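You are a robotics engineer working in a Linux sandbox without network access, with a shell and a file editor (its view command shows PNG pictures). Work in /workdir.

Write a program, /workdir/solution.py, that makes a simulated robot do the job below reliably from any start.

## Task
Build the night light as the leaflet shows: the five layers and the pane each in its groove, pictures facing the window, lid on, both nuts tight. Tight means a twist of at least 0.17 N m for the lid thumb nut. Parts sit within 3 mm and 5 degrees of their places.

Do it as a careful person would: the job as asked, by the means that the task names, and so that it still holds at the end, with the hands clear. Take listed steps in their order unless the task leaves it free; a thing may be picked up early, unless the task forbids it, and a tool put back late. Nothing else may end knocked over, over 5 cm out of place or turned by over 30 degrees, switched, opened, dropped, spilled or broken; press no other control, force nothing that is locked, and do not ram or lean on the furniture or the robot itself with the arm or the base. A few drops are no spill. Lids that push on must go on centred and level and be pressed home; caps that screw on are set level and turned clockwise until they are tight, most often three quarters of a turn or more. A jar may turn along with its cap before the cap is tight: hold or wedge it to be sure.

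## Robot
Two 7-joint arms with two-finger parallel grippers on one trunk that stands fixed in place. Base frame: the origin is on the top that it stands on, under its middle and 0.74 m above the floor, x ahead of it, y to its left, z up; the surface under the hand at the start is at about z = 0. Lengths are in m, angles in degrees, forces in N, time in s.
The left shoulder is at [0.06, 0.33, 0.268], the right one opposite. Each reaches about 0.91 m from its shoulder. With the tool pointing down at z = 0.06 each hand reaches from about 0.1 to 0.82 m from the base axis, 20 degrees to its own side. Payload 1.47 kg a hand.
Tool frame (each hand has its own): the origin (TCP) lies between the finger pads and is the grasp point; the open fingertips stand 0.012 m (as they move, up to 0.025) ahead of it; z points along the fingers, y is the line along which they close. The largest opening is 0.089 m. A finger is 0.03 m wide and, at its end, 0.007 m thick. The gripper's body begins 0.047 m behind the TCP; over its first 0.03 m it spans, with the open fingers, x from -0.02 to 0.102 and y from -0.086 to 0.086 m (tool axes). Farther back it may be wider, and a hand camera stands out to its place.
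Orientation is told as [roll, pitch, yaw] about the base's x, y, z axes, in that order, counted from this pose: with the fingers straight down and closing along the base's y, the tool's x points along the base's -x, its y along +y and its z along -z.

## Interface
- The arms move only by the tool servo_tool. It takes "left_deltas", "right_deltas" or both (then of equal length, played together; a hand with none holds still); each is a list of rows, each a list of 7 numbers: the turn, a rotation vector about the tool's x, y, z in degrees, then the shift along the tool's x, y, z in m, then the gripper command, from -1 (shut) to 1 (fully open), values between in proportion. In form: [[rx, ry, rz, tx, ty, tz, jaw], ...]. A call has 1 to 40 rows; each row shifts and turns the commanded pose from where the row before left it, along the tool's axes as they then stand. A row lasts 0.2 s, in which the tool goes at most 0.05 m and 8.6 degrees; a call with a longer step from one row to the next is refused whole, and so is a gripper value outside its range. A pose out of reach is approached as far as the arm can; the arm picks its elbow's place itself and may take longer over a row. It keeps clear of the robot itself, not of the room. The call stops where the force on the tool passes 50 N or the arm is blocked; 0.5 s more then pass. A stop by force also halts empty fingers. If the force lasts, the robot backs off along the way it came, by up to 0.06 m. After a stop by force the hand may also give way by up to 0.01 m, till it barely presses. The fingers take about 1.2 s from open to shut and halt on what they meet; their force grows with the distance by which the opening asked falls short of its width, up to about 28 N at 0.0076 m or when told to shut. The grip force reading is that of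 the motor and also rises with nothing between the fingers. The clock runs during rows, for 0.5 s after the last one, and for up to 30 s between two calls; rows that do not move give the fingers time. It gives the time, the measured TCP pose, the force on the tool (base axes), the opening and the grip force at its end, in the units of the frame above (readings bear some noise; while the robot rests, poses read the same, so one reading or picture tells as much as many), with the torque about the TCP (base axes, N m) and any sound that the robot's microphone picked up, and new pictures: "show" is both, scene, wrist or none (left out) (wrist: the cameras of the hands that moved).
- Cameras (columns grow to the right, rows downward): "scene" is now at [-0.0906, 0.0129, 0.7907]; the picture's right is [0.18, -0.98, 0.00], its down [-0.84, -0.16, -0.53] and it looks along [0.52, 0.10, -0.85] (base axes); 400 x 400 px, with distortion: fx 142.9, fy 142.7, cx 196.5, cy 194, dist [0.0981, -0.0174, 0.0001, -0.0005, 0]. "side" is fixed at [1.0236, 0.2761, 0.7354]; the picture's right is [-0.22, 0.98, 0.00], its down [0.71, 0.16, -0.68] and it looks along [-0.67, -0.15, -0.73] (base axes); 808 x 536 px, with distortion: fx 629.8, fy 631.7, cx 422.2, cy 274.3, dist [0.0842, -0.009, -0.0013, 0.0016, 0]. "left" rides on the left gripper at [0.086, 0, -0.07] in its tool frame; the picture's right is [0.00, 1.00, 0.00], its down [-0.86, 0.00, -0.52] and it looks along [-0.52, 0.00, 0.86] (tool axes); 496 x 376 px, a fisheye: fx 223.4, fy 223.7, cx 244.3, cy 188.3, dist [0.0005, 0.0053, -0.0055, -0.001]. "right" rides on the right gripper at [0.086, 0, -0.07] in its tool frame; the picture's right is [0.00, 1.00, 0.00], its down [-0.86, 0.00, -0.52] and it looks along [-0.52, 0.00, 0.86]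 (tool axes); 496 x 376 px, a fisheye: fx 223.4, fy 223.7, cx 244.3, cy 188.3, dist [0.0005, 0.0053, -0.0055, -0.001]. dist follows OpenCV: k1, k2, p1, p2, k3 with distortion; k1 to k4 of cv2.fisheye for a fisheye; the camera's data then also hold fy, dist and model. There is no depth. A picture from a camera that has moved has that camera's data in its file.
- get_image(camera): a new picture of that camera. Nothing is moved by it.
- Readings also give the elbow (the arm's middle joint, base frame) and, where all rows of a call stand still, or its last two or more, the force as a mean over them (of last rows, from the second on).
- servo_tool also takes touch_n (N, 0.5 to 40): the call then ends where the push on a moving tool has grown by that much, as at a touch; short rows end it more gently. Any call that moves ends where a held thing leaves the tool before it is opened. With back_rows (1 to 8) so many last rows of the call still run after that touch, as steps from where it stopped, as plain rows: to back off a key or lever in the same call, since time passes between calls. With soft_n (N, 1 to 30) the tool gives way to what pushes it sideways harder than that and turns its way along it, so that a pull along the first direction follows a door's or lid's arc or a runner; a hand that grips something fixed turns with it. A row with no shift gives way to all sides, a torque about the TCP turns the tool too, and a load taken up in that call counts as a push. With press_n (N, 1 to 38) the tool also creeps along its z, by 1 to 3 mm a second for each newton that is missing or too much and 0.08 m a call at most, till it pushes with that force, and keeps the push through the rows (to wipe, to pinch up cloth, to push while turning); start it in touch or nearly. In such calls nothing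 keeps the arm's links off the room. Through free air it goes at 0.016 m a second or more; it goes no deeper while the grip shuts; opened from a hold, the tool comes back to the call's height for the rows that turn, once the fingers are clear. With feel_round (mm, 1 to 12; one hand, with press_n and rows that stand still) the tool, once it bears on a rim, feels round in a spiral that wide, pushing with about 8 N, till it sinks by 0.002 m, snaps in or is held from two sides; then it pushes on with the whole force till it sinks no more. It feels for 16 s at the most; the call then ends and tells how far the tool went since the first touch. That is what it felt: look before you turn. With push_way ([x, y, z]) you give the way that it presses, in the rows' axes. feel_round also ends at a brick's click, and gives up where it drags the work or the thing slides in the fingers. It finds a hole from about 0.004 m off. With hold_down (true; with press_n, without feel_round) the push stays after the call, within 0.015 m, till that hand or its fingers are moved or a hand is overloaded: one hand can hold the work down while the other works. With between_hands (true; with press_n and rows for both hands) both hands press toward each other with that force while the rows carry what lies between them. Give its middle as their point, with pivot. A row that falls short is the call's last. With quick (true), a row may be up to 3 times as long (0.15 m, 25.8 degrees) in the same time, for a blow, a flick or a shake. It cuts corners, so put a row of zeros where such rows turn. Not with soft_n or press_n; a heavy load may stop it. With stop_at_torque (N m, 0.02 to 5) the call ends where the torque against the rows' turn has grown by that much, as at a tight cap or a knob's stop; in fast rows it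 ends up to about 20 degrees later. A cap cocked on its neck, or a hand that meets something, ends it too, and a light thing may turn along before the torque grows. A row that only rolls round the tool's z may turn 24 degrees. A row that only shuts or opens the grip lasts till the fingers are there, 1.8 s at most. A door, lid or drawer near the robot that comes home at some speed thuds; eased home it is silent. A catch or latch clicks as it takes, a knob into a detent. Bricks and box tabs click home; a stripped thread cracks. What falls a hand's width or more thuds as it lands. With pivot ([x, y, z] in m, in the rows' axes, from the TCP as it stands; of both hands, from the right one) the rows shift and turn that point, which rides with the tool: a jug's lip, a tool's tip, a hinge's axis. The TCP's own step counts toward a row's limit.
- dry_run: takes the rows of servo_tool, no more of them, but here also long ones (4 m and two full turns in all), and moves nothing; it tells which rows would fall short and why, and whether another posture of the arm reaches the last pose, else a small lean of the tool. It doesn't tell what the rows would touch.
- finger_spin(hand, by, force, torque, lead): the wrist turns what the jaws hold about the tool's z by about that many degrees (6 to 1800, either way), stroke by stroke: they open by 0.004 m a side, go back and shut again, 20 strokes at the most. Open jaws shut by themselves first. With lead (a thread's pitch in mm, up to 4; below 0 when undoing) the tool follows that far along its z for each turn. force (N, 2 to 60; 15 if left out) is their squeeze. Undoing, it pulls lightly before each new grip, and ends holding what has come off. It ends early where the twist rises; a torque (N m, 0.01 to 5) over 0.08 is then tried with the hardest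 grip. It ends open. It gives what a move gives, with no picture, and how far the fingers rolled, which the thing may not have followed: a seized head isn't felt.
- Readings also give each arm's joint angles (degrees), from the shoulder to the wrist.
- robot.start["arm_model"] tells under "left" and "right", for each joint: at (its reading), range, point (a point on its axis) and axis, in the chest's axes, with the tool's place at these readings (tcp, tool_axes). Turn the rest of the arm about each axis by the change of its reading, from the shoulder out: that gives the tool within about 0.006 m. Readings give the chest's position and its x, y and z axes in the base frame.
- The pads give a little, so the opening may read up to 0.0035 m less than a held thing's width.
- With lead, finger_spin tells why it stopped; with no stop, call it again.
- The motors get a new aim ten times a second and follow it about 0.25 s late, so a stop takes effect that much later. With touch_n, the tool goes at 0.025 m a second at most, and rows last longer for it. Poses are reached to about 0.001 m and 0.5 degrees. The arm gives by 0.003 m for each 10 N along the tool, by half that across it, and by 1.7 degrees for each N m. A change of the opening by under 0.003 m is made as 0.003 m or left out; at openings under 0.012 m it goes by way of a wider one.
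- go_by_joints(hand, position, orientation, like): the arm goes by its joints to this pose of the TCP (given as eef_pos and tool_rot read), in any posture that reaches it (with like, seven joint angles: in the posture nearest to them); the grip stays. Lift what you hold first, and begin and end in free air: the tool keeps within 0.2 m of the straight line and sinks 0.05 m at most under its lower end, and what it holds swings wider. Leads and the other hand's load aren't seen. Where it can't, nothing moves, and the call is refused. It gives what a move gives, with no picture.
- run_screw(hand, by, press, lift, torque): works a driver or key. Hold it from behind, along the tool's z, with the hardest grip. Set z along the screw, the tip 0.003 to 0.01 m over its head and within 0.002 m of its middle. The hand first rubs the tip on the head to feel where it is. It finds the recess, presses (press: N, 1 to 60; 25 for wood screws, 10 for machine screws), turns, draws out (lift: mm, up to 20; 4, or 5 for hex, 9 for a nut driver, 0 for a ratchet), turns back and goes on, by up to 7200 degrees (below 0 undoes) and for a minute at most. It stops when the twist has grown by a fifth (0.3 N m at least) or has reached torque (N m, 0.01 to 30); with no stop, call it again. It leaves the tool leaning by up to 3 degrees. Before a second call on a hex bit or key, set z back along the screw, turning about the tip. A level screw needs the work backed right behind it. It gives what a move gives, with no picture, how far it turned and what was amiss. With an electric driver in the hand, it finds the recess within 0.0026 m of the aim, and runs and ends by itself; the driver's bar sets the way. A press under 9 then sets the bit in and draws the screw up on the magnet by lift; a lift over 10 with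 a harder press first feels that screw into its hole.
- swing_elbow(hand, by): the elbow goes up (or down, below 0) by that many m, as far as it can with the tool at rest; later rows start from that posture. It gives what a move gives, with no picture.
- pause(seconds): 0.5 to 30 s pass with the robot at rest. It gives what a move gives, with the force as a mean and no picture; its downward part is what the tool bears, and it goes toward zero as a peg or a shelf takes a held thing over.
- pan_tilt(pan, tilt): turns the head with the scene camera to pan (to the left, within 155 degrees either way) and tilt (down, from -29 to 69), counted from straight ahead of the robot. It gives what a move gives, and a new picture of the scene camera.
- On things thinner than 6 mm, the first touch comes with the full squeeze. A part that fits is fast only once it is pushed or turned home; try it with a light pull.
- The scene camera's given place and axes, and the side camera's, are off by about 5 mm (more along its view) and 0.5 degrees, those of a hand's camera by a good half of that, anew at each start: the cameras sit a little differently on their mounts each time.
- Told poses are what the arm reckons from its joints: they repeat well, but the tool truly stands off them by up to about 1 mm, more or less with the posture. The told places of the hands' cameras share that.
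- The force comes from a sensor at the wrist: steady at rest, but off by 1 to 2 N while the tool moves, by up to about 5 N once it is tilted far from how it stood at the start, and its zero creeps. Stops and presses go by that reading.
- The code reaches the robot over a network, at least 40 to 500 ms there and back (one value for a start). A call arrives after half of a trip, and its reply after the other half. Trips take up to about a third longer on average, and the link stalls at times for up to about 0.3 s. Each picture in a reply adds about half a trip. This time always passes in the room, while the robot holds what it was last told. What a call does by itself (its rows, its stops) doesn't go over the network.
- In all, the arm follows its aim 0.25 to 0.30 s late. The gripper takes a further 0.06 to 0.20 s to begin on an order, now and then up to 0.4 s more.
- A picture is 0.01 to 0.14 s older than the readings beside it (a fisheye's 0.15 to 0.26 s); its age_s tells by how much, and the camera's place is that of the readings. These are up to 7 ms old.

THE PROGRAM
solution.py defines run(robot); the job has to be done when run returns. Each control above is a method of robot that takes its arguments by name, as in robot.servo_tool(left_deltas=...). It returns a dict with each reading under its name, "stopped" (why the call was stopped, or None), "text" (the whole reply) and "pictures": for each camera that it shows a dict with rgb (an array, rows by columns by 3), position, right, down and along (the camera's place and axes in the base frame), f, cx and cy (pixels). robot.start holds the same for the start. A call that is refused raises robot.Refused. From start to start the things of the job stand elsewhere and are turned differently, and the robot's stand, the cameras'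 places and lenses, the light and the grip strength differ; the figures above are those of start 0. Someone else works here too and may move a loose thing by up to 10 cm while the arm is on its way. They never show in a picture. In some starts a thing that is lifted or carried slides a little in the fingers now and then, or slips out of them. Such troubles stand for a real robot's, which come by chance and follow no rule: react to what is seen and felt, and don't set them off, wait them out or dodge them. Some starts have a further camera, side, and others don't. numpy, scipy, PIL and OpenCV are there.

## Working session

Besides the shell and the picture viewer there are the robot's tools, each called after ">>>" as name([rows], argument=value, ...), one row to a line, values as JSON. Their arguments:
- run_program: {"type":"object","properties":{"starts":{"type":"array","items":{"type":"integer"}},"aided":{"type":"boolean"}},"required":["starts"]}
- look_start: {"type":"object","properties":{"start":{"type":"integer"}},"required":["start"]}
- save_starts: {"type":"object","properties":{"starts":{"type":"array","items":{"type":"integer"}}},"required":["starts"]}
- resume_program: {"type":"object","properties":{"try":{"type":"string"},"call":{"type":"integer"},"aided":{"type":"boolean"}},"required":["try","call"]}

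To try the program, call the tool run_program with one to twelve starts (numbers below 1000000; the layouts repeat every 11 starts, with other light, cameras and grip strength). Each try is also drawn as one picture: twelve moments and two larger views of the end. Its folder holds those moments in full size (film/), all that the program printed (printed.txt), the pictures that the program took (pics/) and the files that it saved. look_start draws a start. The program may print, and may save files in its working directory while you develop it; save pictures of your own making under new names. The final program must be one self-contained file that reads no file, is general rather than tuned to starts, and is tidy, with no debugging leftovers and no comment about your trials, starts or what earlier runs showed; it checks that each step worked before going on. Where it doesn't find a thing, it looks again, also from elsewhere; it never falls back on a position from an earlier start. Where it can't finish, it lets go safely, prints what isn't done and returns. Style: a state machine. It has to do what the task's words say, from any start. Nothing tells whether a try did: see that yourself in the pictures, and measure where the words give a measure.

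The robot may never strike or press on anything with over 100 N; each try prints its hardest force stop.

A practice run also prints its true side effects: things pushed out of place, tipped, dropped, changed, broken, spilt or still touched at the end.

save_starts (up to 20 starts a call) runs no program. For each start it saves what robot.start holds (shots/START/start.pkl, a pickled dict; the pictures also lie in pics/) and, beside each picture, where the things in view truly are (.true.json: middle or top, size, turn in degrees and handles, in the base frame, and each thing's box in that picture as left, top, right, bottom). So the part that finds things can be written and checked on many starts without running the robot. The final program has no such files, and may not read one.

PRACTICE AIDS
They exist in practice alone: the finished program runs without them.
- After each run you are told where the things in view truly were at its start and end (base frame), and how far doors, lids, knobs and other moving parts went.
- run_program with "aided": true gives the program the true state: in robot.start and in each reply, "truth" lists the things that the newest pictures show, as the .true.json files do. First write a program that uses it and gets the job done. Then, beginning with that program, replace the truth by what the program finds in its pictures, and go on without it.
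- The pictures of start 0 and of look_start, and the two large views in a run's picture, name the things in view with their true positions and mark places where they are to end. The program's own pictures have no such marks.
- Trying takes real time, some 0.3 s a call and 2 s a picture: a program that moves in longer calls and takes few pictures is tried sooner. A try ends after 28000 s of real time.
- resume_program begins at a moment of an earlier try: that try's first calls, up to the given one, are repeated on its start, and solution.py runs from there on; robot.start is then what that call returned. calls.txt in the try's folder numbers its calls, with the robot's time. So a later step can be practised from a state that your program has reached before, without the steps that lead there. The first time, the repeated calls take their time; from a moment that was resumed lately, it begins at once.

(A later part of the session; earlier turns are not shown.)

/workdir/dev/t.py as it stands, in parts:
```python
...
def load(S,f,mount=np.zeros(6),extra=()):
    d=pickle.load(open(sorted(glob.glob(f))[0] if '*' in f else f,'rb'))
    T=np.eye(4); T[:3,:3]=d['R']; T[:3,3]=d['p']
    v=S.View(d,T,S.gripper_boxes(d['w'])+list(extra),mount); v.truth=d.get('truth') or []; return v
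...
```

```bash
cd /workdir; cat dev/t.py dev/base.py dev/e12.py dev/t2.py dev/t4.py
```

```text
import sys,glob,pickle,time,os
import numpy as np, cv2
np.set_printoptions(precision=2,suppress=True,linewidth=200)
def build(*parts):
    g={'__name__':'sol'}
    import types; m=types.ModuleType('sol'); sys.modules['sol']=m
    exec(compile(''.join(open(f).read() for f in sorted(glob.glob('/workdir/src/*.py')) if not parts or os.path.basename(f)[0] in parts),'sol','exec'),m.__dict__); return m
def load(S,f,mount=np.zeros(6),extra=()):
    d=pickle.load(open(sorted(glob.glob(f))[0] if '*' in f else f,'rb'))
    T=np.eye(4); T[:3,:3]=d['R']; T[:3,3]=d['p']
    v=S.View(d,T,S.gripper_boxes(d['w'])+list(extra),mount); v.truth=d.get('truth') or []; return v
def truth(S,v,name):
    t=[t for t in v.truth if t['name']==name]
    return S.level(t[0]['centre'],S.wrap(t[0]['yaw'],180)) if t else None
def draw(S,v,edges=None,pose=None,scale=2,reach=1.5):
    im=cv2.resize(v.rgb.astype(np.uint8),None,fx=scale,fy=scale,interpolation=cv2.INTER_CUBIC)[...,::-1].copy()
    if edges is not None:
        E=edges.moved(pose); seen,found,px,_=S.find_edges(v,E,reach); u=v.project(E.point)
        for a,s,f,q in zip(u,seen,found,px):
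            if s: cv2.circle(im,tuple(int(x) for x in np.round(((a+.5)*scale-.5)*16)),20,(0,255,0) if f and np.linalg.norm(q-a)<.8 else (0,0,255),-1,cv2.LINE_AA,4)
    return im
def xyy(S,T): return np.r_[T[:2,3]*1000,S.yaw_of(T)]
import json, pickle, math
import numpy as np, cv2
from scipy.spatial.transform import Rotation as Rot
R0=np.diag([-1.,1,-1])
def rot_of(rpy): return Rot.from_euler('xyz',rpy,degrees=True).as_matrix()@R0
def rpy_of(R): return Rot.from_matrix(R@R0).as_euler('xyz',degrees=True)
class Arm:
    def __init__(s,robot,hand='left'):
        s.r=robot; s.h=hand; s.last=robot.start; s.jaw=1.0; s.sync()
    def sync(s): s.cp=s.p; s.cR=s.R
    @property
    def p(s): return np.array(s.last[s.h+'_eef_pos'])
    @property
    def R(s): return rot_of(s.last[s.h+'_tool_rot'])
    def rows(s,p,R,step=0.04,ang=7.5,p0=None,R0_=None):
        p0=s.cp if p0 is None else p0; Ra=s.cR if R0_ is None else R0_
        rv=Rot.from_matrix(Ra.T@R).as_rotvec()
        n=max(1,math.ceil(np.linalg.norm(p-p0)/step),math.ceil(np.degrees(np.linalg.norm(rv))/ang))
        out=[]
        for i in range(n):
            Ri=Ra@Rot.from_rotvec(rv*i/n).as_matrix()
            out.append([*np.degrees(rv/n).tolist(),*(Ri.T@(p-p0)/n).tolist(),s.jaw])
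        return out
    def servo(s,rows,**k):
        s.last=s.r.servo_tool(**{s.h+'_deltas':rows},**k)
        for r in rows:
            s.cp=s.cp+s.cR@np.array(r[3:6]); s.cR=s.cR@Rot.from_rotvec(r[:3],degrees=True).as_matrix()
        if s.last['stopped']: s.sync()
        elif np.linalg.norm(s.p-s.cp)>0.004 and 'press_n' not in k:
            print('SHORT',s.p,s.cp,s.last['text'].split('head pan')[1][20:],s.last[s.h+'_joint angles'],s.last[s.h+'_elbow'],[q for q in s.last if q not in s.r.start]); s.sync()
        return s.last
    def err(s): return np.r_[(s.p-s.cp)*1000,Rot.from_matrix(s.R@s.cR.T).as_rotvec(degrees=True)]
    def show(s,t=''):
        L=s.last;h=s.h
        print(t,L[h+'_eef_pos'],L[h+'_tool_rot'],'F',L[h+'_force'],L[h+'_torque'],'g',L[h+'_grip_width'],L[h+'_grip_force'],L['stopped'] or '')
    def go(s,p,rpy=(0,0,0),step=0.04,quiet=False,**k):
        p=np.array(p,float); R=rot_of(rpy)
        rows=s.rows(p,R,step)
        while len(rows)>40:
            s.servo(rows[:40],**k); rows=rows[40:]
            if s.last['stopped']: break
        else: s.servo(rows,**k)
        if not quiet: s.show('go %s %s ->'%(np.round(p,4),np.round(rpy,1)))
        return s.last
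    def grip(s,j,**k):
        s.jaw=j; s.servo([[0,0,0,0,0,0,j]],**k); s.show('grip')
    def width(s,w): s.grip(2*w/0.0887-1)
    def snap(s,name,cam=None):
        cam=cam or s.h
        r=s.r.get_image(camera=cam)
        d=dict(r['pictures'][cam]); d['p']=s.p; d['R']=s.R; d['truth']=r.get('truth'); d['w']=s.last[s.h+'_grip_width']
        pickle.dump(d,open(name+'.pkl','wb'))
        return d
    def hold(s,n=2): return s.servo([[0,0,0,0,0,0,s.jaw]]*n)
    def settle(s,p,rpy,tol=0.4,atol=0.2):
        p=np.array(p,float); R=rot_of(rpy)
        for i in range(8):
            rows=s.rows(p,R)
            if i: rows=[[0.5,0.5,0.5,0,0,-0.002,s.jaw],[-0.5,-0.5,-0.5,0,0,0.002,s.jaw]]+rows
            s.servo(rows+[[0,0,0,0,0,0,s.jaw]]*2)
            e=s.err()
            s.cp=s.cp+0.6*e[:3]/1000; s.cR=Rot.from_rotvec(0.6*e[3:],degrees=True).as_matrix()@s.cR
            if max(abs(e[:2]))<tol and max(abs(e[3:]))<atol: break
        s.show('settled %d %s'%(i,np.round(e,2)))
def tail(r): return r['text'].split('head pan')[1][20:].strip().replace('\n',' | ')
NAMES=['sky layer','mountain layer','forest layer','cottage layer','meadow layer','night light pane']
def wrap(a): return (a+90)%180-90
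class W:
    def __init__(s,robot): s.r=robot; s.T={}; s.n=0; s.take(robot.start['truth'],'start')
    def take(s,truth,tag):
        nuts=[t for t in truth if 'nut' in t['name']]
        if nuts: s.nuts=nuts
        for t in truth:
            if 'nut' in t['name'] or 'centre' not in t: continue
            o=s.T.get(t['name'])
            if o and (np.abs(np.subtract(o['centre'],t['centre'])).max()>0.0015 or abs(o.get('tilt',0)-t.get('tilt',0))>0 or abs(wrap(o.get('yaw',0)-t.get('yaw',0)))>1): print('   @',tag,t['name'],t['centre'],t.get('yaw'),t.get('tilt'))
            s.T[t['name']]=t
    def snap(s,a,name,cam=None):
        if cam is None: a.hold()
        s.n+=1; d=a.snap('p%02d_%s'%(s.n,name),cam); s.take(d['truth'],name)
        if 'nut' in name: print('   nuts',[(t['centre'],t['yaw'],t['tilt']) for t in s.nuts])
    def pose(s,name): t=s.T[name]; return np.array(t['centre']),wrap(t['yaw'])
def U(yaw): return np.array([np.cos(np.radians(yaw)),np.sin(np.radians(yaw)),0]),np.array([-np.sin(np.radians(yaw)),np.cos(np.radians(yaw)),0])
def at(p,z): return [p[0],p[1],z]
def carry(w,a,p,rpy,tag):
    t0=a.last['time_s']; a.go(p,rpy,step=0.01,quiet=True)
    if a.last['stopped'] or a.last[a.h+'_grip_width']<0.001:
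        a.show('LOST %s t0=%.1f t=%.1f'%(tag,t0,a.last['time_s'])); print(tail(a.last))
        w.snap(a,'lost_'+tag); w.snap(a,'lost_side_'+tag,'side'); a.servo([[0,0,0,0,0,0,a.jaw]]*8); w.snap(a,'lost2_side_'+tag,'side')
        return False
    return True
def run(robot):
    w=W(robot); a=Arm(robot); b=Arm(robot,'right')
    b.go([0.42,-0.33,0.42],quiet=True); a.last=b.last
    a.jaw=2*0.02/0.0887-1
    C,cy=w.pose('night light case')
    a.go([0.42,0.15,0.34],(0,0,90),quiet=True); w.snap(a,'over90')
    a.go([0.45,0.15,0.34],(0,0,180),quiet=True); w.snap(a,'over180')
    C,cy=w.pose('night light case')
    for i,(yaw,z,d) in enumerate([(180,0.21,0.045),(90,0.21,0.04),(0,0.22,0.045),(135,0.26,0.03)]):
        ex,ey=U(cy+yaw); yy=max(cy+yaw,-10); ex,ey=U(yy)
        if i==2 or i==3: a.go(at(a.p,0.23),(0,0,(rpy_of(a.R)[2]+yy)/2),quiet=True)
        a.go(at(C+ex*d,z),(0,0,yy),quiet=True); w.snap(a,'cal%d'%i)
    for k,name in enumerate(NAMES):
        P,py=w.pose(name); ex,ey=U(py); rpy=(0,0,180+py)
        if w.T[name]['tilt']>3: print('SKIP',name); continue
        a.jaw=2*0.02/0.0887-1
        a.go(at(P-ex*0.05,0.19),rpy,quiet=True); w.snap(a,'rack%d'%k)
        P,py=w.pose(name); ex,ey=U(py); rpy=(0,0,180+py)
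        a.go(at(P,0.14),rpy,quiet=True); a.go(at(P,0.11),rpy,touch_n=6,quiet=True); a.grip(-1)
        if not carry(w,a,at(P,0.25),rpy,'lift%d'%k): a.go(at(a.p,0.25),rpy,quiet=True); continue
        C,cy=w.pose('night light case'); ex,ey=U(cy); rpy=(0,0,180+cy); G=C+ey*(k-2.5)*0.015
        if not carry(w,a,at(G,0.25),rpy,'carry%d'%k): continue
        if not carry(w,a,at(G,0.232),rpy,'lower%d'%k): continue
        w.snap(a,'hover%d'%k)
        C,cy=w.pose('night light case'); ex,ey=U(cy); rpy=(0,0,180+cy); G=C+ey*(k-2.5)*0.015
        Q,_=w.pose(name); print('   in hand',np.round((Q-a.p)*1000,1),w.T[name]['tilt'])
        G=G-ex*((Q-a.p)@ex)
        a.settle(at(G,0.228),rpy,tol=0.5,atol=0.3)
        for j in range(5):
            a.go(at(G,0.13),rpy,step=0.005,touch_n=4,quiet=True)
            if not a.last['stopped']: break
            a.show('  stop'); print(tail(a.last))
            if a.p[2]<0.15: break
        if a.p[2]>0.19:
            print('NOT IN'); w.snap(a,'notin%d'%k)
            a.go(at(a.p,0.25),rpy,quiet=True); a.go(at(P,0.25),(0,0,180+py),quiet=True); a.go(at(P,0.112),(0,0,180+py),touch_n=4); a.width(0.02); a.go(at(P,0.2),(0,0,180+py),quiet=True); continue
        a.width(0.008); a.go(at(C-ex*0.04,a.p[2]+0.0)*np.array([0,0,1])+at(a.p,0.02),rpy,quiet=True); a.go(at(C-ex*0.045,0.21),rpy,quiet=True); w.snap(a,'after%d'%k)
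    # lid
    a.jaw=2*0.06/0.0887-1
    Lp,ly=w.pose('lamp lid'); ex,ey=U(ly); rpy=(0,0,180+ly)
    a.go([0.28,0.13,0.24],(0,0,180),quiet=True); w.snap(a,'board')
    Lp,ly=w.pose('lamp lid'); ex,ey=U(ly); rpy=(0,0,180+ly)
    a.go(at(Lp-ex*0.02,0.14),rpy,quiet=True); w.snap(a,'lid')
    Lp,ly=w.pose('lamp lid'); ex,ey=U(ly); rpy=(0,0,180+ly)
    a.go(at(Lp,0.08),rpy,quiet=True); a.go(at(Lp,Lp[2]+0.019),rpy,touch_n=5,quiet=True); a.grip(-1)
    C,cy=w.pose('night light case'); ex,ey=U(cy)
    lid=False
    if carry(w,a,at(Lp,0.2),rpy,'lidlift') and carry(w,a,at(C+ey*0.13-ex*0.05,0.22),(0,0,180+cy),'lidcarry'):
        w.snap(a,'lidaside'); w.snap(a,'lidside','side')
        C,cy=w.pose('night light case'); ex,ey=U(cy); rpy=(0,0,180+cy)
        Q,qy=w.pose('lamp lid'); print('   in hand',np.round((Q-a.p)*1000,1),qy-cy,w.T['lamp lid']['tilt']); G=C-(Q-a.p)
        if carry(w,a,at(G,0.18),rpy,'lidover'):
            a.settle(at(G,0.172),rpy); w.snap(a,'lidhover')
            a.go(at(G,0.135),rpy,step=0.003,touch_n=4)
            if a.p[2]>0.15:
                a.servo([[0,0,0,0,0,0,-1]]*3,press_n=8,feel_round=3); print(tail(a.last)); a.sync(); a.show('felt')
                a.go([*a.p[:2],0.135],rpy,step=0.003,touch_n=4)
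            lid=a.p[2]<0.15
            a.width(0.05); a.go(at(a.p,0.2),rpy,quiet=True); a.go(at(C-ex*0.045,0.22),rpy,quiet=True); w.snap(a,'lidon')
    a.go(at(a.p,0.25),(0,0,180),quiet=True)
    a.go([0.5,0.42,0.33],(0,0,180),quiet=True)
    if not lid: print('NO LID'); return
    b.last=a.last; b.sync(); b.jaw=2*0.05/0.0887-1
    b.go([0.42,0.05,0.40],quiet=True)
    C,cy=w.pose('night light case')
    for i,(yaw,z,d) in enumerate([(-90,0.23,0.04),(-175,0.23,0.045),(-60,0.28,0.03),(0,0.23,0.045)]):
        yy=max(cy+yaw,-175); ex,ey=U(yy)
        b.go(at(C+ex*d,z),(0,0,yy),quiet=True); w.snap(b,'rcal%d'%i); print(b.last['right_joint angles'],b.last['right_elbow'])
    for s in (1,-1):
        b.jaw=2*0.05/0.0887-1
        b.go([0.33,0.15,0.22],quiet=True); b.go([0.28,0.17,0.14],quiet=True); w.snap(b,'nuts')
        free=[t for t in w.nuts if t['centre'][2]<0.05 and t['tilt']<5]
        if not free: print('NO NUT'); break
        N=np.array(max(free,key=lambda t:t['centre'][0])['centre'])
        b.go(at(N+[0.02,0,0],0.08),quiet=True); w.snap(b,'nut')
        N=np.array(min(w.nuts,key=lambda t:np.linalg.norm(t['centre']-N))['centre'])
        b.go(at(N,0.06),quiet=True); b.go(at(N,N[2]+0.0175),touch_n=4,quiet=True); b.grip(-1)
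        if not (carry(w,b,at(N,0.07),(0,0,0),'nutlift') and carry(w,b,[0.27,0.15,0.12],(0,0,0),'nutcarry') and carry(w,b,[0.28,0.15,0.2],(0,0,0),'nutup')):
            b.go(at(b.p,b.p[2]+0.03),quiet=True); continue
        C,cy=w.pose('night light case'); ex,ey=U(cy); S=C+ex*s*0.0815
        if not carry(w,b,at(C+ex*0.045,0.21),(0,0,cy),'nutcarry2'): continue
        w.snap(b,'nutcase')
        C,cy=w.pose('night light case'); ex,ey=U(cy); S=C+ex*s*0.0815
        if not carry(w,b,at(S,0.17),(0,0,cy),'nutover'): continue
        w.snap(b,'nuthover'); Q=np.array(min(w.nuts,key=lambda t:np.linalg.norm(t['centre']-b.p))['centre']); print('   in hand',np.round((Q-b.p)*1000,1))
        G=S-ex*((Q-b.p)@ex)
        b.settle(at(G,0.163),(0,0,cy)); b.go(at(G,0.14),(0,0,cy),step=0.002,touch_n=3)
        if b.p[2]>0.152:
            b.servo([[0,0,0,0,0,0,-1]]*3,press_n=6,feel_round=2); print(tail(b.last)); b.sync(); b.show('felt')
        w.snap(b,'nutdown')
        for i in range(3):
            b.last=robot.finger_spin(hand='right',by=1080,force=15,torque=0.25,lead=1.0); b.sync(); b.show('spin t=%.0f'%b.last['time_s']); print(tail(b.last))
            if b.last['stopped']: break
        b.jaw=2*0.04/0.0887-1; y=rpy_of(b.R)[2]
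        b.go(at(b.p,0.22),(0,0,y),quiet=True); print(b.last['right_joint angles'])
        if y>60: y-=360
        b.go(at(b.p,0.23),(0,0,y/2),quiet=True); b.go(at(C+ex*0.045,0.23),(0,0,0),quiet=True); w.snap(b,'nutdone')
    b.go([0.42,0.0,0.40],quiet=True)
from t import *
S=build('a','b')
def case_edges(xi=.0683,xo=.0744,hw=.0035,pitch=.015,H=.112,L=.176,W=.112):
    E=S.rectangle((0,0,H),(L,W),0.008,S.GREEN,False)
    for s in (-1,1):
        for k in range(-3,4):
            E=E+S.rectangle((s*(xi+xo)/2,k*pitch,H),(xo-xi,2*hw),1,S.GREEN,True,False,0.002)
    return E
E=case_edges()
cls=np.where(np.abs(E.outward).sum(1)>0,np.where(np.abs(E.outward[:,0])>0,0,1),np.where(np.abs(E.rise[:,1])>0,2,np.where(E.rise[:,0]*E.point[:,0]>0,3,4)))
M={}
for s in (1,2,3,4,5,9):
    R=f'/workdir/runs/014_start{s}/'
    v=load(S,R+'*over180.pkl'); T=S.at_height(truth(S,v,'night light case'),0)
    V=[load(S,R+f'*_cal{i}.pkl') for i in range(4)]
    seeds=[S.fit([v],E,S.search(v,E,T,0.02,np.arange(-4,4.1,1)),(1e3,1e3,5,0,0,1e3))[0] for v in V]
    m=np.zeros(6); P,sup=S.fit(V,E,seeds[0],reaches=(2,2,1.5),mount=m,seeds=seeds); print(s,'cal',xyy(S,P)-xyy(S,T),round(sup,2),'mount',m); M[s]=(m,P)
    out=[[] for _ in range(5)]; ky=[]
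    for v in V:
        EE=E.moved(P); seen,found,px,ac=S.find_edges(v,EE,2); u=v.project(EE.point); sc=((v.project(EE.point+1e-3*EE.rise)-u)*ac).sum(1); d=((px-u)*ac).sum(1)/sc
        for c in range(5): out[c]+=list(d[found&(cls==c)])
        k=found&(cls==2); ky+=list(zip(E.point[k,1],(d*E.rise[:,1])[k]))
    ky=np.array(ky); print('   mm along rise: outline x, outline y, rib side, rib inner, rib outer',np.array([np.median(o) for o in out]),np.array([np.median(abs(o-np.median(o)))*1.5 for o in out]),'pitch',np.polyfit(ky[:,0]/.015,ky[:,1],1))
    if s==9: cv2.imwrite('/workdir/v1.png',np.hstack([draw(S,load(S,R+f'*_{n}.pkl',m),E,P,4)[:1000,600:1400] for n in ('cal0','hover3')]))
pickle.dump(M,open('mounts.pkl','wb'))
from t import *
S=build('a','b'); M=pickle.load(open('mounts.pkl','rb'))
def ortho(v,T,w,h,res):
    x,y=np.meshgrid((np.arange(int(w/res))+.5)*res-w/2,-((np.arange(int(h/res))+.5)*res-h/2))
    return np.clip(v.colours(S.apply(T,np.dstack([x,y,0*x]))),0,255).astype(np.uint8)[...,::-1].copy()
rows=[]
for s in (2,5,9):
    R=f'/workdir/runs/014_start{s}/'; m,P=M[s]; r=[]
    v=load(S,R+'*_lid.pkl',m); T=truth(S,v,'lamp lid'); r.append(ortho(v,S.at_height(T,.044),.09,.06,.0002))
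    v=load(S,R+'*_lidon.pkl',m); r.append(ortho(v,P@S.shift(0,0,.14),.09,.06,.0002))
    for n in ('lidon','hover2','after2'):
        v=load(S,R+f'*_{n}.pkl',m); r.append(ortho(v,P@S.shift(.0815,0,.131),.024,.03,.0001))
    v=load(S,R+'*_lid.pkl',m); r.append(ortho(v,S.at_height(T,.024)@S.shift(.0815),.024,.03,.0001))
    rows.append(np.hstack(r))
cv2.imwrite('/workdir/v1.png',np.vstack(rows))
```

```bash
cd /workdir/dev; ls ../runs/014_start{1,2,3,4,5,9} | tr '\n' ' ' | cut -c1-6000; sed -i 's/for s in (2,5,9)/for s in (2,4,9)/' t4.py; python t4.py
```

```text
../runs/014_start1: calls.txt film film.png p01_over90.pkl p02_over180.pkl p03_cal0.pkl p04_cal1.pkl p05_cal2.pkl p06_cal3.pkl p07_rack0.pkl p08_hover0.pkl p09_after0.pkl p10_rack1.pkl p11_hover1.pkl p12_after1.pkl p13_rack2.pkl p14_hover2.pkl p15_after2.pkl p16_rack3.pkl p17_hover3.pkl p18_after3.pkl p19_rack4.pkl p20_hover4.pkl p21_after4.pkl p22_rack5.pkl p23_hover5.pkl p24_after5.pkl p25_board.pkl p26_lid.pkl p27_lidaside.pkl p28_lidside.pkl p29_lidhover.pkl p30_lidon.pkl p31_rcal0.pkl p32_rcal1.pkl p33_rcal2.pkl p34_rcal3.pkl p35_nuts.pkl p36_nut.pkl p37_nutcase.pkl p38_nuthover.pkl p39_nutdown.pkl p40_nutdone.pkl p41_nuts.pkl p42_nut.pkl p43_nutcase.pkl p44_nuthover.pkl p45_nutdown.pkl p46_nutdone.pkl pics printed.txt solution.py  ../runs/014_start2: calls.txt film film.png p01_over90.pkl p02_over180.pkl p03_cal0.pkl p04_cal1.pkl p05_cal2.pkl p06_cal3.pkl p07_rack0.pkl p08_hover0.pkl p09_after0.pkl p10_rack1.pkl p11_hover1.pkl p12_after1.pkl p13_rack2.pkl p14_hover2.pkl p15_after2.pkl p16_rack3.pkl p17_hover3.pkl p18_after3.pkl p19_rack4.pkl p20_hover4.pkl p21_after4.pkl p22_rack5.pkl p23_hover5.pkl p24_after5.pkl p25_board.pkl p26_lid.pkl p27_lidaside.pkl p28_lidside.pkl p29_lidhover.pkl p30_lidon.pkl p31_rcal0.pkl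 p32_rcal1.pkl p33_rcal2.pkl p34_rcal3.pkl p35_nuts.pkl p36_nut.pkl p37_nutcase.pkl p38_nuthover.pkl p39_nutdown.pkl p40_nutdone.pkl p41_nuts.pkl p42_nut.pkl p43_nutcase.pkl p44_nuthover.pkl p45_nutdown.pkl p46_nutdone.pkl pics printed.txt solution.py  ../runs/014_start3: calls.txt film film.png p01_over90.pkl p02_over180.pkl p03_cal0.pkl p04_cal1.pkl p05_cal2.pkl p06_cal3.pkl p07_rack0.pkl p08_hover0.pkl p09_after0.pkl p10_rack1.pkl p11_hover1.pkl p12_after1.pkl p13_rack2.pkl p14_hover2.pkl p15_after2.pkl p16_rack3.pkl p17_hover3.pkl p18_after3.pkl p19_rack4.pkl p20_hover4.pkl p21_after4.pkl p22_rack5.pkl p23_hover5.pkl p24_after5.pkl p25_board.pkl p26_lid.pkl p27_lidaside.pkl p28_lidside.pkl p29_lidhover.pkl p30_lidon.pkl p31_rcal0.pkl p32_rcal1.pkl p33_rcal2.pkl p34_rcal3.pkl p35_nuts.pkl p36_nut.pkl p37_nutcase.pkl p38_nuthover.pkl p39_nutdown.pkl p40_nutdone.pkl p41_nuts.pkl p42_nut.pkl p43_lost_nutcarry.pkl p44_lost_side_nutcarry.pkl p45_lost2_side_nutcarry.pkl pics printed.txt solution.py  ../runs/014_start4: calls.txt film film.png p01_over90.pkl p02_over180.pkl p03_cal0.pkl p04_cal1.pkl p05_cal2.pkl p06_cal3.pkl p07_rack0.pkl p08_hover0.pkl p09_after0.pkl p10_rack1.pkl p11_hover1.pkl p12_after1.pkl p13_rack2.pkl p14_lost_lift2.pkl p15_lost_side_lift2.pkl p16_lost2_side_lift2.pkl p17_rack3.pkl p18_hover3.pkl p19_after3.pkl p20_rack4.pkl p21_hover4.pkl p22_after4.pkl p23_rack5.pkl p24_hover5.pkl p25_after5.pkl p26_board.pkl p27_lid.pkl p28_lidaside.pkl p29_lidside.pkl p30_lidhover.pkl p31_lidon.pkl p32_rcal0.pkl p33_rcal1.pkl p34_rcal2.pkl p35_rcal3.pkl p36_nuts.pkl p37_nut.pkl p38_nutcase.pkl p39_nuthover.pkl p40_nutdown.pkl p41_nutdone.pkl p42_nuts.pkl p43_nut.pkl p44_nutcase.pkl p45_nuthover.pkl p46_nutdown.pkl p47_nutdone.pkl pics printed.txt solution.py  ../runs/014_start5: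 calls.txt film film.png p01_over90.pkl p02_over180.pkl p03_cal0.pkl p04_cal1.pkl p05_cal2.pkl p06_cal3.pkl p07_rack0.pkl p08_hover0.pkl p09_after0.pkl p10_rack1.pkl p11_hover1.pkl p12_after1.pkl p13_rack2.pkl p14_lost_lift2.pkl p15_lost_side_lift2.pkl p16_lost2_side_lift2.pkl p17_rack3.pkl p18_lost_lift3.pkl p19_lost_side_lift3.pkl p20_lost2_side_lift3.pkl p21_rack4.pkl p22_hover4.pkl p23_after4.pkl p24_rack5.pkl p25_hover5.pkl p26_after5.pkl p27_board.pkl p28_lid.pkl p29_lidaside.pkl p30_lidside.pkl p31_lidhover.pkl p32_lidon.pkl p33_rcal0.pkl p34_rcal1.pkl p35_rcal2.pkl p36_rcal3.pkl p37_nuts.pkl p38_nut.pkl p39_nutcase.pkl p40_nuthover.pkl p41_nutdown.pkl p42_nutdone.pkl p43_nuts.pkl p44_nut.pkl p45_nutcase.pkl p46_nuthover.pkl p47_nutdown.pkl p48_nutdone.pkl pics printed.txt solution.py  ../runs/014_start9: calls.txt film film.png p01_over90.pkl p02_over180.pkl p03_cal0.pkl p04_cal1.pkl p05_cal2.pkl p06_cal3.pkl p07_rack0.pkl p08_hover0.pkl p09_after0.pkl p10_rack1.pkl p11_hover1.pkl p12_after1.pkl p13_rack2.pkl p14_hover2.pkl p15_after2.pkl p16_rack3.pkl p17_hover3.pkl p18_after3.pkl p19_rack4.pkl p20_hover4.pkl p21_after4.pkl p22_rack5.pkl p23_hover5.pkl p24_after5.pkl p25_board.pkl p26_lid.pkl p27_lidaside.pkl p28_lidside.pkl p29_lidhover.pkl p30_lidon.pkl p31_rcal0.pkl p32_rcal1.pkl p33_rcal2.pkl p34_rcal3.pkl p35_nuts.pkl p36_nut.pkl p37_nutcase.pkl p38_nuthover.pkl p39_nutdown.pkl p40_nutdone.pkl p41_nuts.pkl p42_nut.pkl p43_nutcase.pkl p44_nuthover.pkl p45_nutdown.pkl p46_nutdone.pkl pics printed.txt solution.py Traceback (most recent call last):
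  File "/workdir/dev/t4.py", line 12, in <module>
    v=load(S,R+f'*_{n}.pkl',m); r.append(ortho(v,P@S.shift(.0815,0,.131),.024,.03,.0001))
  File "/workdir/dev/t.py", line 9, in load
    d=pickle.load(open(sorted(glob.glob(f))[0] if '*' in f else f,'rb'))
                       ~~~~~~~~~~~~~~~~~~~~^^^
IndexError: list index out of range
```

```bash
cd /workdir/dev; sed -i 's/for s in (2,4,9)/for s in (1,2,9)/' t4.py; python t4.py
```

```text
(no output)
```

View /workdir/v1.png

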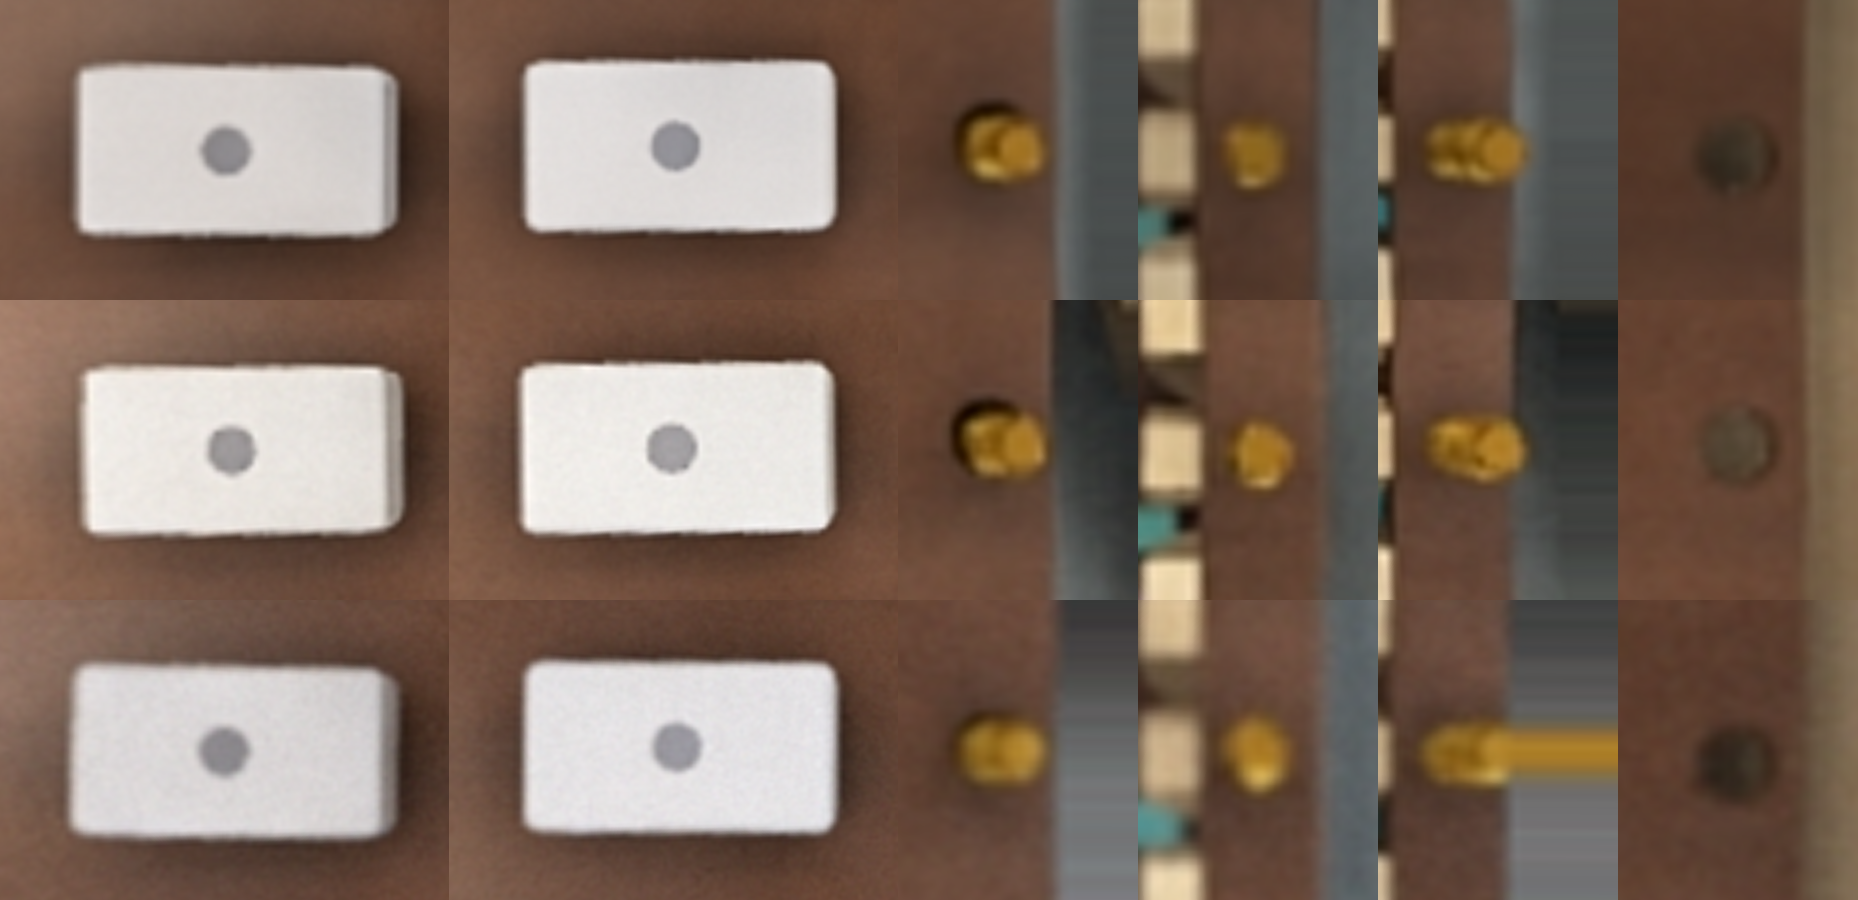

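```bash
cd /workdir; for s in 1 2 3 4 5 9; do echo "== $s"; grep -h "in hand" runs/014_start$s/printed.txt | tr -s ' ' | tr '\n' ';'; echo; done; echo; sed -n '/in hand.*/,$p' runs/014_start2/printed.txt | tail -42 | cut -c1-420; sed -n 1,200p dev/e13.py | head -60
```

```text
== 1
 in hand [ -0.3 0.3 -56.6] 0; in hand [ -1.1 -0.3 -56.7] 0; in hand [ -1. 0.1 -56.7] 0; in hand [ -0.5 -0.2 -56.7] 0; in hand [ 0.8 0.1 -56.7] 0; in hand [ -0.1 -0.5 -56.8] 0; in hand [ -0.4 -0.4 -19.3] 0.0 0; in hand [ -0.7 -0.3 -18.6]; in hand [ 0. -0.3 -18. ];
== 2
 in hand [ 0.2 -0.4 -57.5] 0; in hand [ 0.4 -0.3 -57.1] 0; in hand [ -0.2 -0.6 -57.3] 0; in hand [ 0.5 0.1 -57.4] 0; in hand [ 0.6 -0.6 -57.2] 0; in hand [ 0.5 0. -57.3] 0; in hand [ 1.4 -0.6 -20.5] 0.0 0; in hand [ -0.5 0.5 -18.9]; in hand [ 1.2 -0.7 -18.6];
== 3
 in hand [ 0.3 -0.6 -57. ] 0; in hand [ 0.5 -0.7 -58.2] 0; in hand [ -0.3 -0.4 -56.6] 0; in hand [ 0.7 -0.9 -56.4] 0; in hand [ -0.2 -0.1 -55.8] 0; in hand [ -0.2 -0.5 -56.7] 0; in hand [ 1.2 -0.3 -19.6] 0.0 0; in hand [ 0.8 0.9 -18.3];
== 4
 in hand [ -0.7 0.5 -56. ] 0; in hand [ -0.2 0.3 -56.1] 0; in hand [ -0.5 0. -56.8] 0; in hand [ 0.2 0.3 -56.6] 0; in hand [ 0.6 0.2 -59.5] 0; in hand [ 0.7 0.1 -18.9] 0.0 0; in hand [ 0.1 0.1 -19.2]; in hand [ -0.2 -0.2 -18.8];
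== 5
 in hand [ 1.1 0.4 -56.1] 0; in hand [ 1. 0.3 -56. ] 0; in hand [ 0. 0.5 -56.2] 0; in hand [ 0.3 -0.4 -56.7] 0; in hand [ 0.6 -0.3 -17.9] 0.0 0; in hand [ 0.1 0.3 -18.2]; in hand [ 0. -0.1 -19.1];
== 9
 in hand [ -0.5 -0.4 -54.6] 0; in hand [ 0.2 -0.2 -56. ] 0; in hand [ 0.5 -0.2 -56.5] 0; in hand [ 1. 0.1 -57.5] 0; in hand [ -0.2 -0.2 -56.5] 0; in hand [ 0.1 -0.5 -56.3] 0; in hand [ 0. -0.6 -19.2] 0.0 0; in hand [ -0.2 0.9 -19.6]; in hand [ -1.3 0.2 -19.1];

settled 7 [ 0.21 -0.44  0.4  -0.17 -0.26 -0.2 ] [0.5355, 0.1023, 0.1634] [-0.1, -0.3, -15.2] F [0.0, -0.2, -0.1] [0.03, -0.01, 0.01] g 0.0245 28.4 
go [0.5353 0.1027 0.14  ] [  0.   0. -15.] -> [0.5349, 0.1028, 0.1556] [-0.1, -0.2, -15.2] F [-0.8, -0.5, 0.5] [0.03, 0.01, 0.0] g 0.0245 27.7 stopped in row 6 (right hand): the force on the tool changed by as much as was asked; the commanded pose now lies on the row's line, as far along as the tool got
stopped in row 3 (right hand): it sank and bears again, or is held from two sides; the commanded pose is now the measured one
felt [0.5344, 0.1013, 0.1492] [0.1, -0.3, -15.2] F [0.2, 0.5, 0.2] [0.09, -0.06, 0.01] g 0.0245 28.3 stopped in row 3 (right hand): it sank and bears again, or is held from two sides; the commanded pose is now the measured one
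   nuts [([0.534, 0.101, 0.13], 62.0, 0), ([0.148, 0.217, 0.013], 79.0, 0)]
spin t=382 [0.5345, 0.1011, 0.1461] [0.1, 0.6, 165.1] F [-0.2, -0.2, 0.2] [0.05, -0.05, -0.01] g 0.036 0.0 
fingers rolled: 1080.0 | strokes: 7
spin t=420 [0.5348, 0.1014, 0.1454] [0.3, 1.0, -157.6] F [-0.3, -0.2, 0.1] [0.06, -0.05, -0.01] g 0.0353 0.1 the twist at the wrist rose to the torque asked for
fingers rolled: 355.0 | strokes: 5 | stopped: the twist at the wrist rose to the torque asked for
[37.7, 36.1, 7.0, 67.9, -4.2, 76.4, 22.0]
   @ nutdone night light case [0.459, 0.132, 0.066] 158.0 0
   @ nutdone sky layer [0.444, 0.098, 0.062] 158.0 0
   @ nutdone mountain layer [0.451, 0.111, 0.062] 158.0 0
   @ nutdone forest layer [0.456, 0.125, 0.062] 158.0 0
   @ nutdone cottage layer [0.461, 0.14, 0.062] 158.0 0
   @ nutdone meadow layer [0.467, 0.153, 0.062] 158.0 0
   @ nutdone night light pane [0.473, 0.167, 0.062] 158.0 0
   @ nutdone lamp lid [0.458, 0.132, 0.126] 158.0 0
   nuts [([0.534, 0.101, 0.127], 45.0, 0), ([0.148, 0.217, 0.013], 79.0, 0)]
   nuts [([0.534, 0.101, 0.127], 45.0, 0), ([0.148, 0.217, 0.013], 79.0, 0)]
   nuts [([0.534, 0.101, 0.127], 45.0, 0), ([0.148, 0.217, 0.013], 79.0, 0)]
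grip [0.1475, 0.2175, 0.0313] [-0.1, 0.1, -0.1] F [-0.2, 0.4, 1.4] [0.04, -0.06, -0.01] g 0.0245 27.5 
   nuts [([0.534, 0.101, 0.127], 45.0, 0), ([0.5, 0.114, 0.19], 55.0, 1)]
   nuts [([0.534, 0.101, 0.127], 45.0, 0), ([0.384, 0.161, 0.15], 55.0, 1)]
   in hand [  1.2  -0.7 -18.6]
settled 2 [-0.14 -0.14 -0.4   0.04  0.09 -0.2 ] [0.382, 0.1629, 0.1626] [0.0, 0.1, -22.2] F [-0.5, -0.3, -0.1] [0.06, -0.08, -0.02] g 0.0245 27.9 
go [0.3822 0.163  0.14  ] [  0.   0. -22.] -> [0.3823, 0.1628, 0.1491] [0.0, 0.1, -22.2] F [-0.4, -0.3, 0.6] [0.07, -0.05, 0.0] g 0.0232 28.4 stopped in row 10 (right hand): the force on the tool changed by as much as was asked; the commanded pose now lies on the row's line, as far along as the tool got
   nuts [([0.534, 0.101, 0.127], 45.0, 0), ([0.383, 0.162, 0.131], 43.0, 0)]
spin t=528 [0.3828, 0.1614, 0.1459] [0.6, 0.3, 157.9] F [-0.4, -0.4, 0.3] [0.08, -0.06, -0.01] g 0.0353 0.0 
fingers rolled: 1080.0 | strokes: 7
spin t=564 [0.3817, 0.1611, 0.1453] [0.6, 0.3, -177.0] F [-0.5, -0.5, 0.2] [0.09, -0.1, 0.0] g 0.0353 0.2 the twist at the wrist rose to the torque asked for
fingers rolled: 376.0 | strokes: 4 | stopped: the twist at the wrist rose to the torque asked for
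[46.3, 23.6, 13.0, 87.7, -5.4, 69.4, 57.3]
   @ nutdone night light case [0.456, 0.123, 0.066] 152.0 0
   @ nutdone sky layer [0.438, 0.091, 0.062] 152.0 0
   @ nutdone mountain layer [0.446, 0.103, 0.062] 152.0 0
   @ nutdone forest layer [0.452, 0.117, 0.062] 152.0 0
   @ nutdone cottage layer [0.459, 0.131, 0.062] 152.0 0
   @ nutdone meadow layer [0.466, 0.143, 0.062] 152.0 0
   @ nutdone night light pane [0.473, 0.157, 0.062] 152.0 0
   @ nutdone lamp lid [0.455, 0.123, 0.126] 152.0 0
   nuts [([0.528, 0.086, 0.127], 39.0, 0), ([0.384, 0.161, 0.127], 25.0, 0)]
def tail(r): return r['text'].split('head pan')[1][20:].strip().replace('\n',' | ')
NAMES=['sky layer','mountain layer','forest layer','cottage layer','meadow layer','night light pane']
def wrap(a): return (a+90)%180-90
class W:
    def __init__(s,robot): s.r=robot; s.T={}; s.n=0; s.take(robot.start['truth'],'start')
    def take(s,truth,tag):
        nuts=[t for t in truth if 'nut' in t['name']]
        if nuts: s.nuts=nuts
        for t in truth:
            if 'nut' in t['name'] or 'centre' not in t: continue
            o=s.T.get(t['name'])
            if o and (np.abs(np.subtract(o['centre'],t['centre'])).max()>0.0015 or abs(o.get('tilt',0)-t.get('tilt',0))>0 or abs(wrap(o.get('yaw',0)-t.get('yaw',0)))>1): print('   @',tag,t['name'],t['centre'],t.get('yaw'),t.get('tilt'))
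            s.T[t['name']]=t
    def snap(s,a,name,cam=None):
        if not (name.startswith('lost') or name in ('over180','board','nuts','nutcase','hover2','hover5')): return
        if cam is None: a.hold()
        s.n+=1; d=a.snap('p%02d_%s'%(s.n,name),cam); s.take(d['truth'],name)
        if 'nut' in name: print('   nuts',[(t['centre'],t['yaw'],t['tilt']) for t in s.nuts])
    def pose(s,name): t=s.T[name]; return np.array(t['centre']),wrap(t['yaw'])
def U(yaw): return np.array([np.cos(np.radians(yaw)),np.sin(np.radians(yaw)),0]),np.array([-np.sin(np.radians(yaw)),np.cos(np.radians(yaw)),0])
def at(p,z): return [p[0],p[1],z]
def carry(w,a,p,rpy,tag):
    t0=a.last['time_s']; a.go(p,rpy,step=0.01 if 'lift' in tag else 0.02,quiet=True)
    if a.last['stopped'] or a.last[a.h+'_grip_width']<0.001:
        a.show('LOST %s t0=%.1f t=%.1f'%(tag,t0,a.last['time_s'])); print(tail(a.last))
        w.snap(a,'lost_'+tag); w.snap(a,'lost_side_'+tag,'side'); a.servo([[0,0,0,0,0,0,a.jaw]]*8); w.snap(a,'lost2_side_'+tag,'side')
        return False
    return True
def run(robot):
    w=W(robot); a=Arm(robot); b=Arm(robot,'right')
    b.go([0.42,-0.33,0.42],quiet=True); a.last=b.last
    a.jaw=2*0.02/0.0887-1
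    C,cy=w.pose('night light case')
    a.go([0.42,0.15,0.34],(0,0,90),quiet=True); w.snap(a,'over90')
    a.go([0.45,0.15,0.34],(0,0,180),quiet=True); w.snap(a,'over180')
    C,cy=w.pose('night light case')
    for i,(yaw,z,d) in enumerate([]):
        ex,ey=U(cy+yaw); yy=max(cy+yaw,-10); ex,ey=U(yy)
        if i==2 or i==3: a.go(at(a.p,0.23),(0,0,(rpy_of(a.R)[2]+yy)/2),quiet=True)
        a.go(at(C+ex*d,z),(0,0,yy),quiet=True); w.snap(a,'cal%d'%i)
    for k,name in enumerate(NAMES):
        P,py=w.pose(name); ex,ey=U(py); rpy=(0,0,180+py)
        if w.T[name]['tilt']>3: print('SKIP',name); continue
        a.jaw=2*0.02/0.0887-1
        a.go(at(P-ex*0.05,0.19),rpy,quiet=True); w.snap(a,'rack%d'%k)
        P,py=w.pose(name); ex,ey=U(py); rpy=(0,0,180+py)
        a.go(at(P,0.14),rpy,quiet=True); a.go(at(P,0.11),rpy,touch_n=6,quiet=True); a.grip(-1)
        if not carry(w,a,at(P,0.25),rpy,'lift%d'%k): a.go(at(a.p,0.25),rpy,quiet=True); continue
        C,cy=w.pose('night light case'); ex,ey=U(cy); rpy=(0,0,180+cy); G=C+ey*(k-2.5)*0.015
        if not carry(w,a,at(G,0.25),rpy,'carry%d'%k): continue
        if not carry(w,a,at(G,0.232),rpy,'lower%d'%k): continue
        w.snap(a,'hover%d'%k)
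        C,cy=w.pose('night light case'); ex,ey=U(cy); rpy=(0,0,180+cy); G=C+ey*(k-2.5)*0.015
        
        a.settle(at(G,0.228),rpy,tol=0.7,atol=0.4)
        for j in range(5):
            a.go(at(G,0.13),rpy,step=0.005,touch_n=4,quiet=True)
            if not a.last['stopped']: break
            a.show('  stop'); print(tail(a.last))
            if a.p[2]<0.15: break
```

```bash
cd /workdir; cat > dev/m1.py <<'E'
from t import *
fs=sys.argv[3:]; sc=float(sys.argv[1]); cols=int(sys.argv[2])
ims=[]
for f in fs:
    f,*c=f.split(':')
    f=sorted(glob.glob(f))[0]
    im=pickle.load(open(f,'rb'))['rgb'][...,::-1] if f.endswith('pkl') else cv2.imread(f)
    if c: x0,y0,x1,y1=map(int,c[0].split(',')); im=im[y0:y1,x0:x1]
    ims.append(cv2.resize(np.ascontiguousarray(im),None,fx=sc,fy=sc,interpolation=cv2.INTER_CUBIC if sc>1 else cv2.INTER_AREA))
h=max(i.shape[0] for i in ims); w=max(i.shape[1] for i in ims)
ims=[cv2.copyMakeBorder(i,0,h-i.shape[0],0,w-i.shape[1],cv2.BORDER_CONSTANT) for i in ims]
while len(ims)%cols: ims.append(0*ims[0])
cv2.imwrite('/workdir/v1.png',np.vstack([np.hstack(ims[i:i+cols]) for i in range(0,len(ims),cols)]))
E
cd dev; R=../runs/014_start2; python m1.py 1 4 $R/*over90.pkl $R/*over180.pkl $R/*cal1.pkl $R/*rack0.pkl $R/*board.pkl $R/*_lid.pkl $R/*lidaside.pkl $R/*lidhover.pkl $R/p35_nuts.pkl $R/p36_nut.pkl $R/p37*.pkl $R/p38*.pkl
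```

```text
(no output)
```

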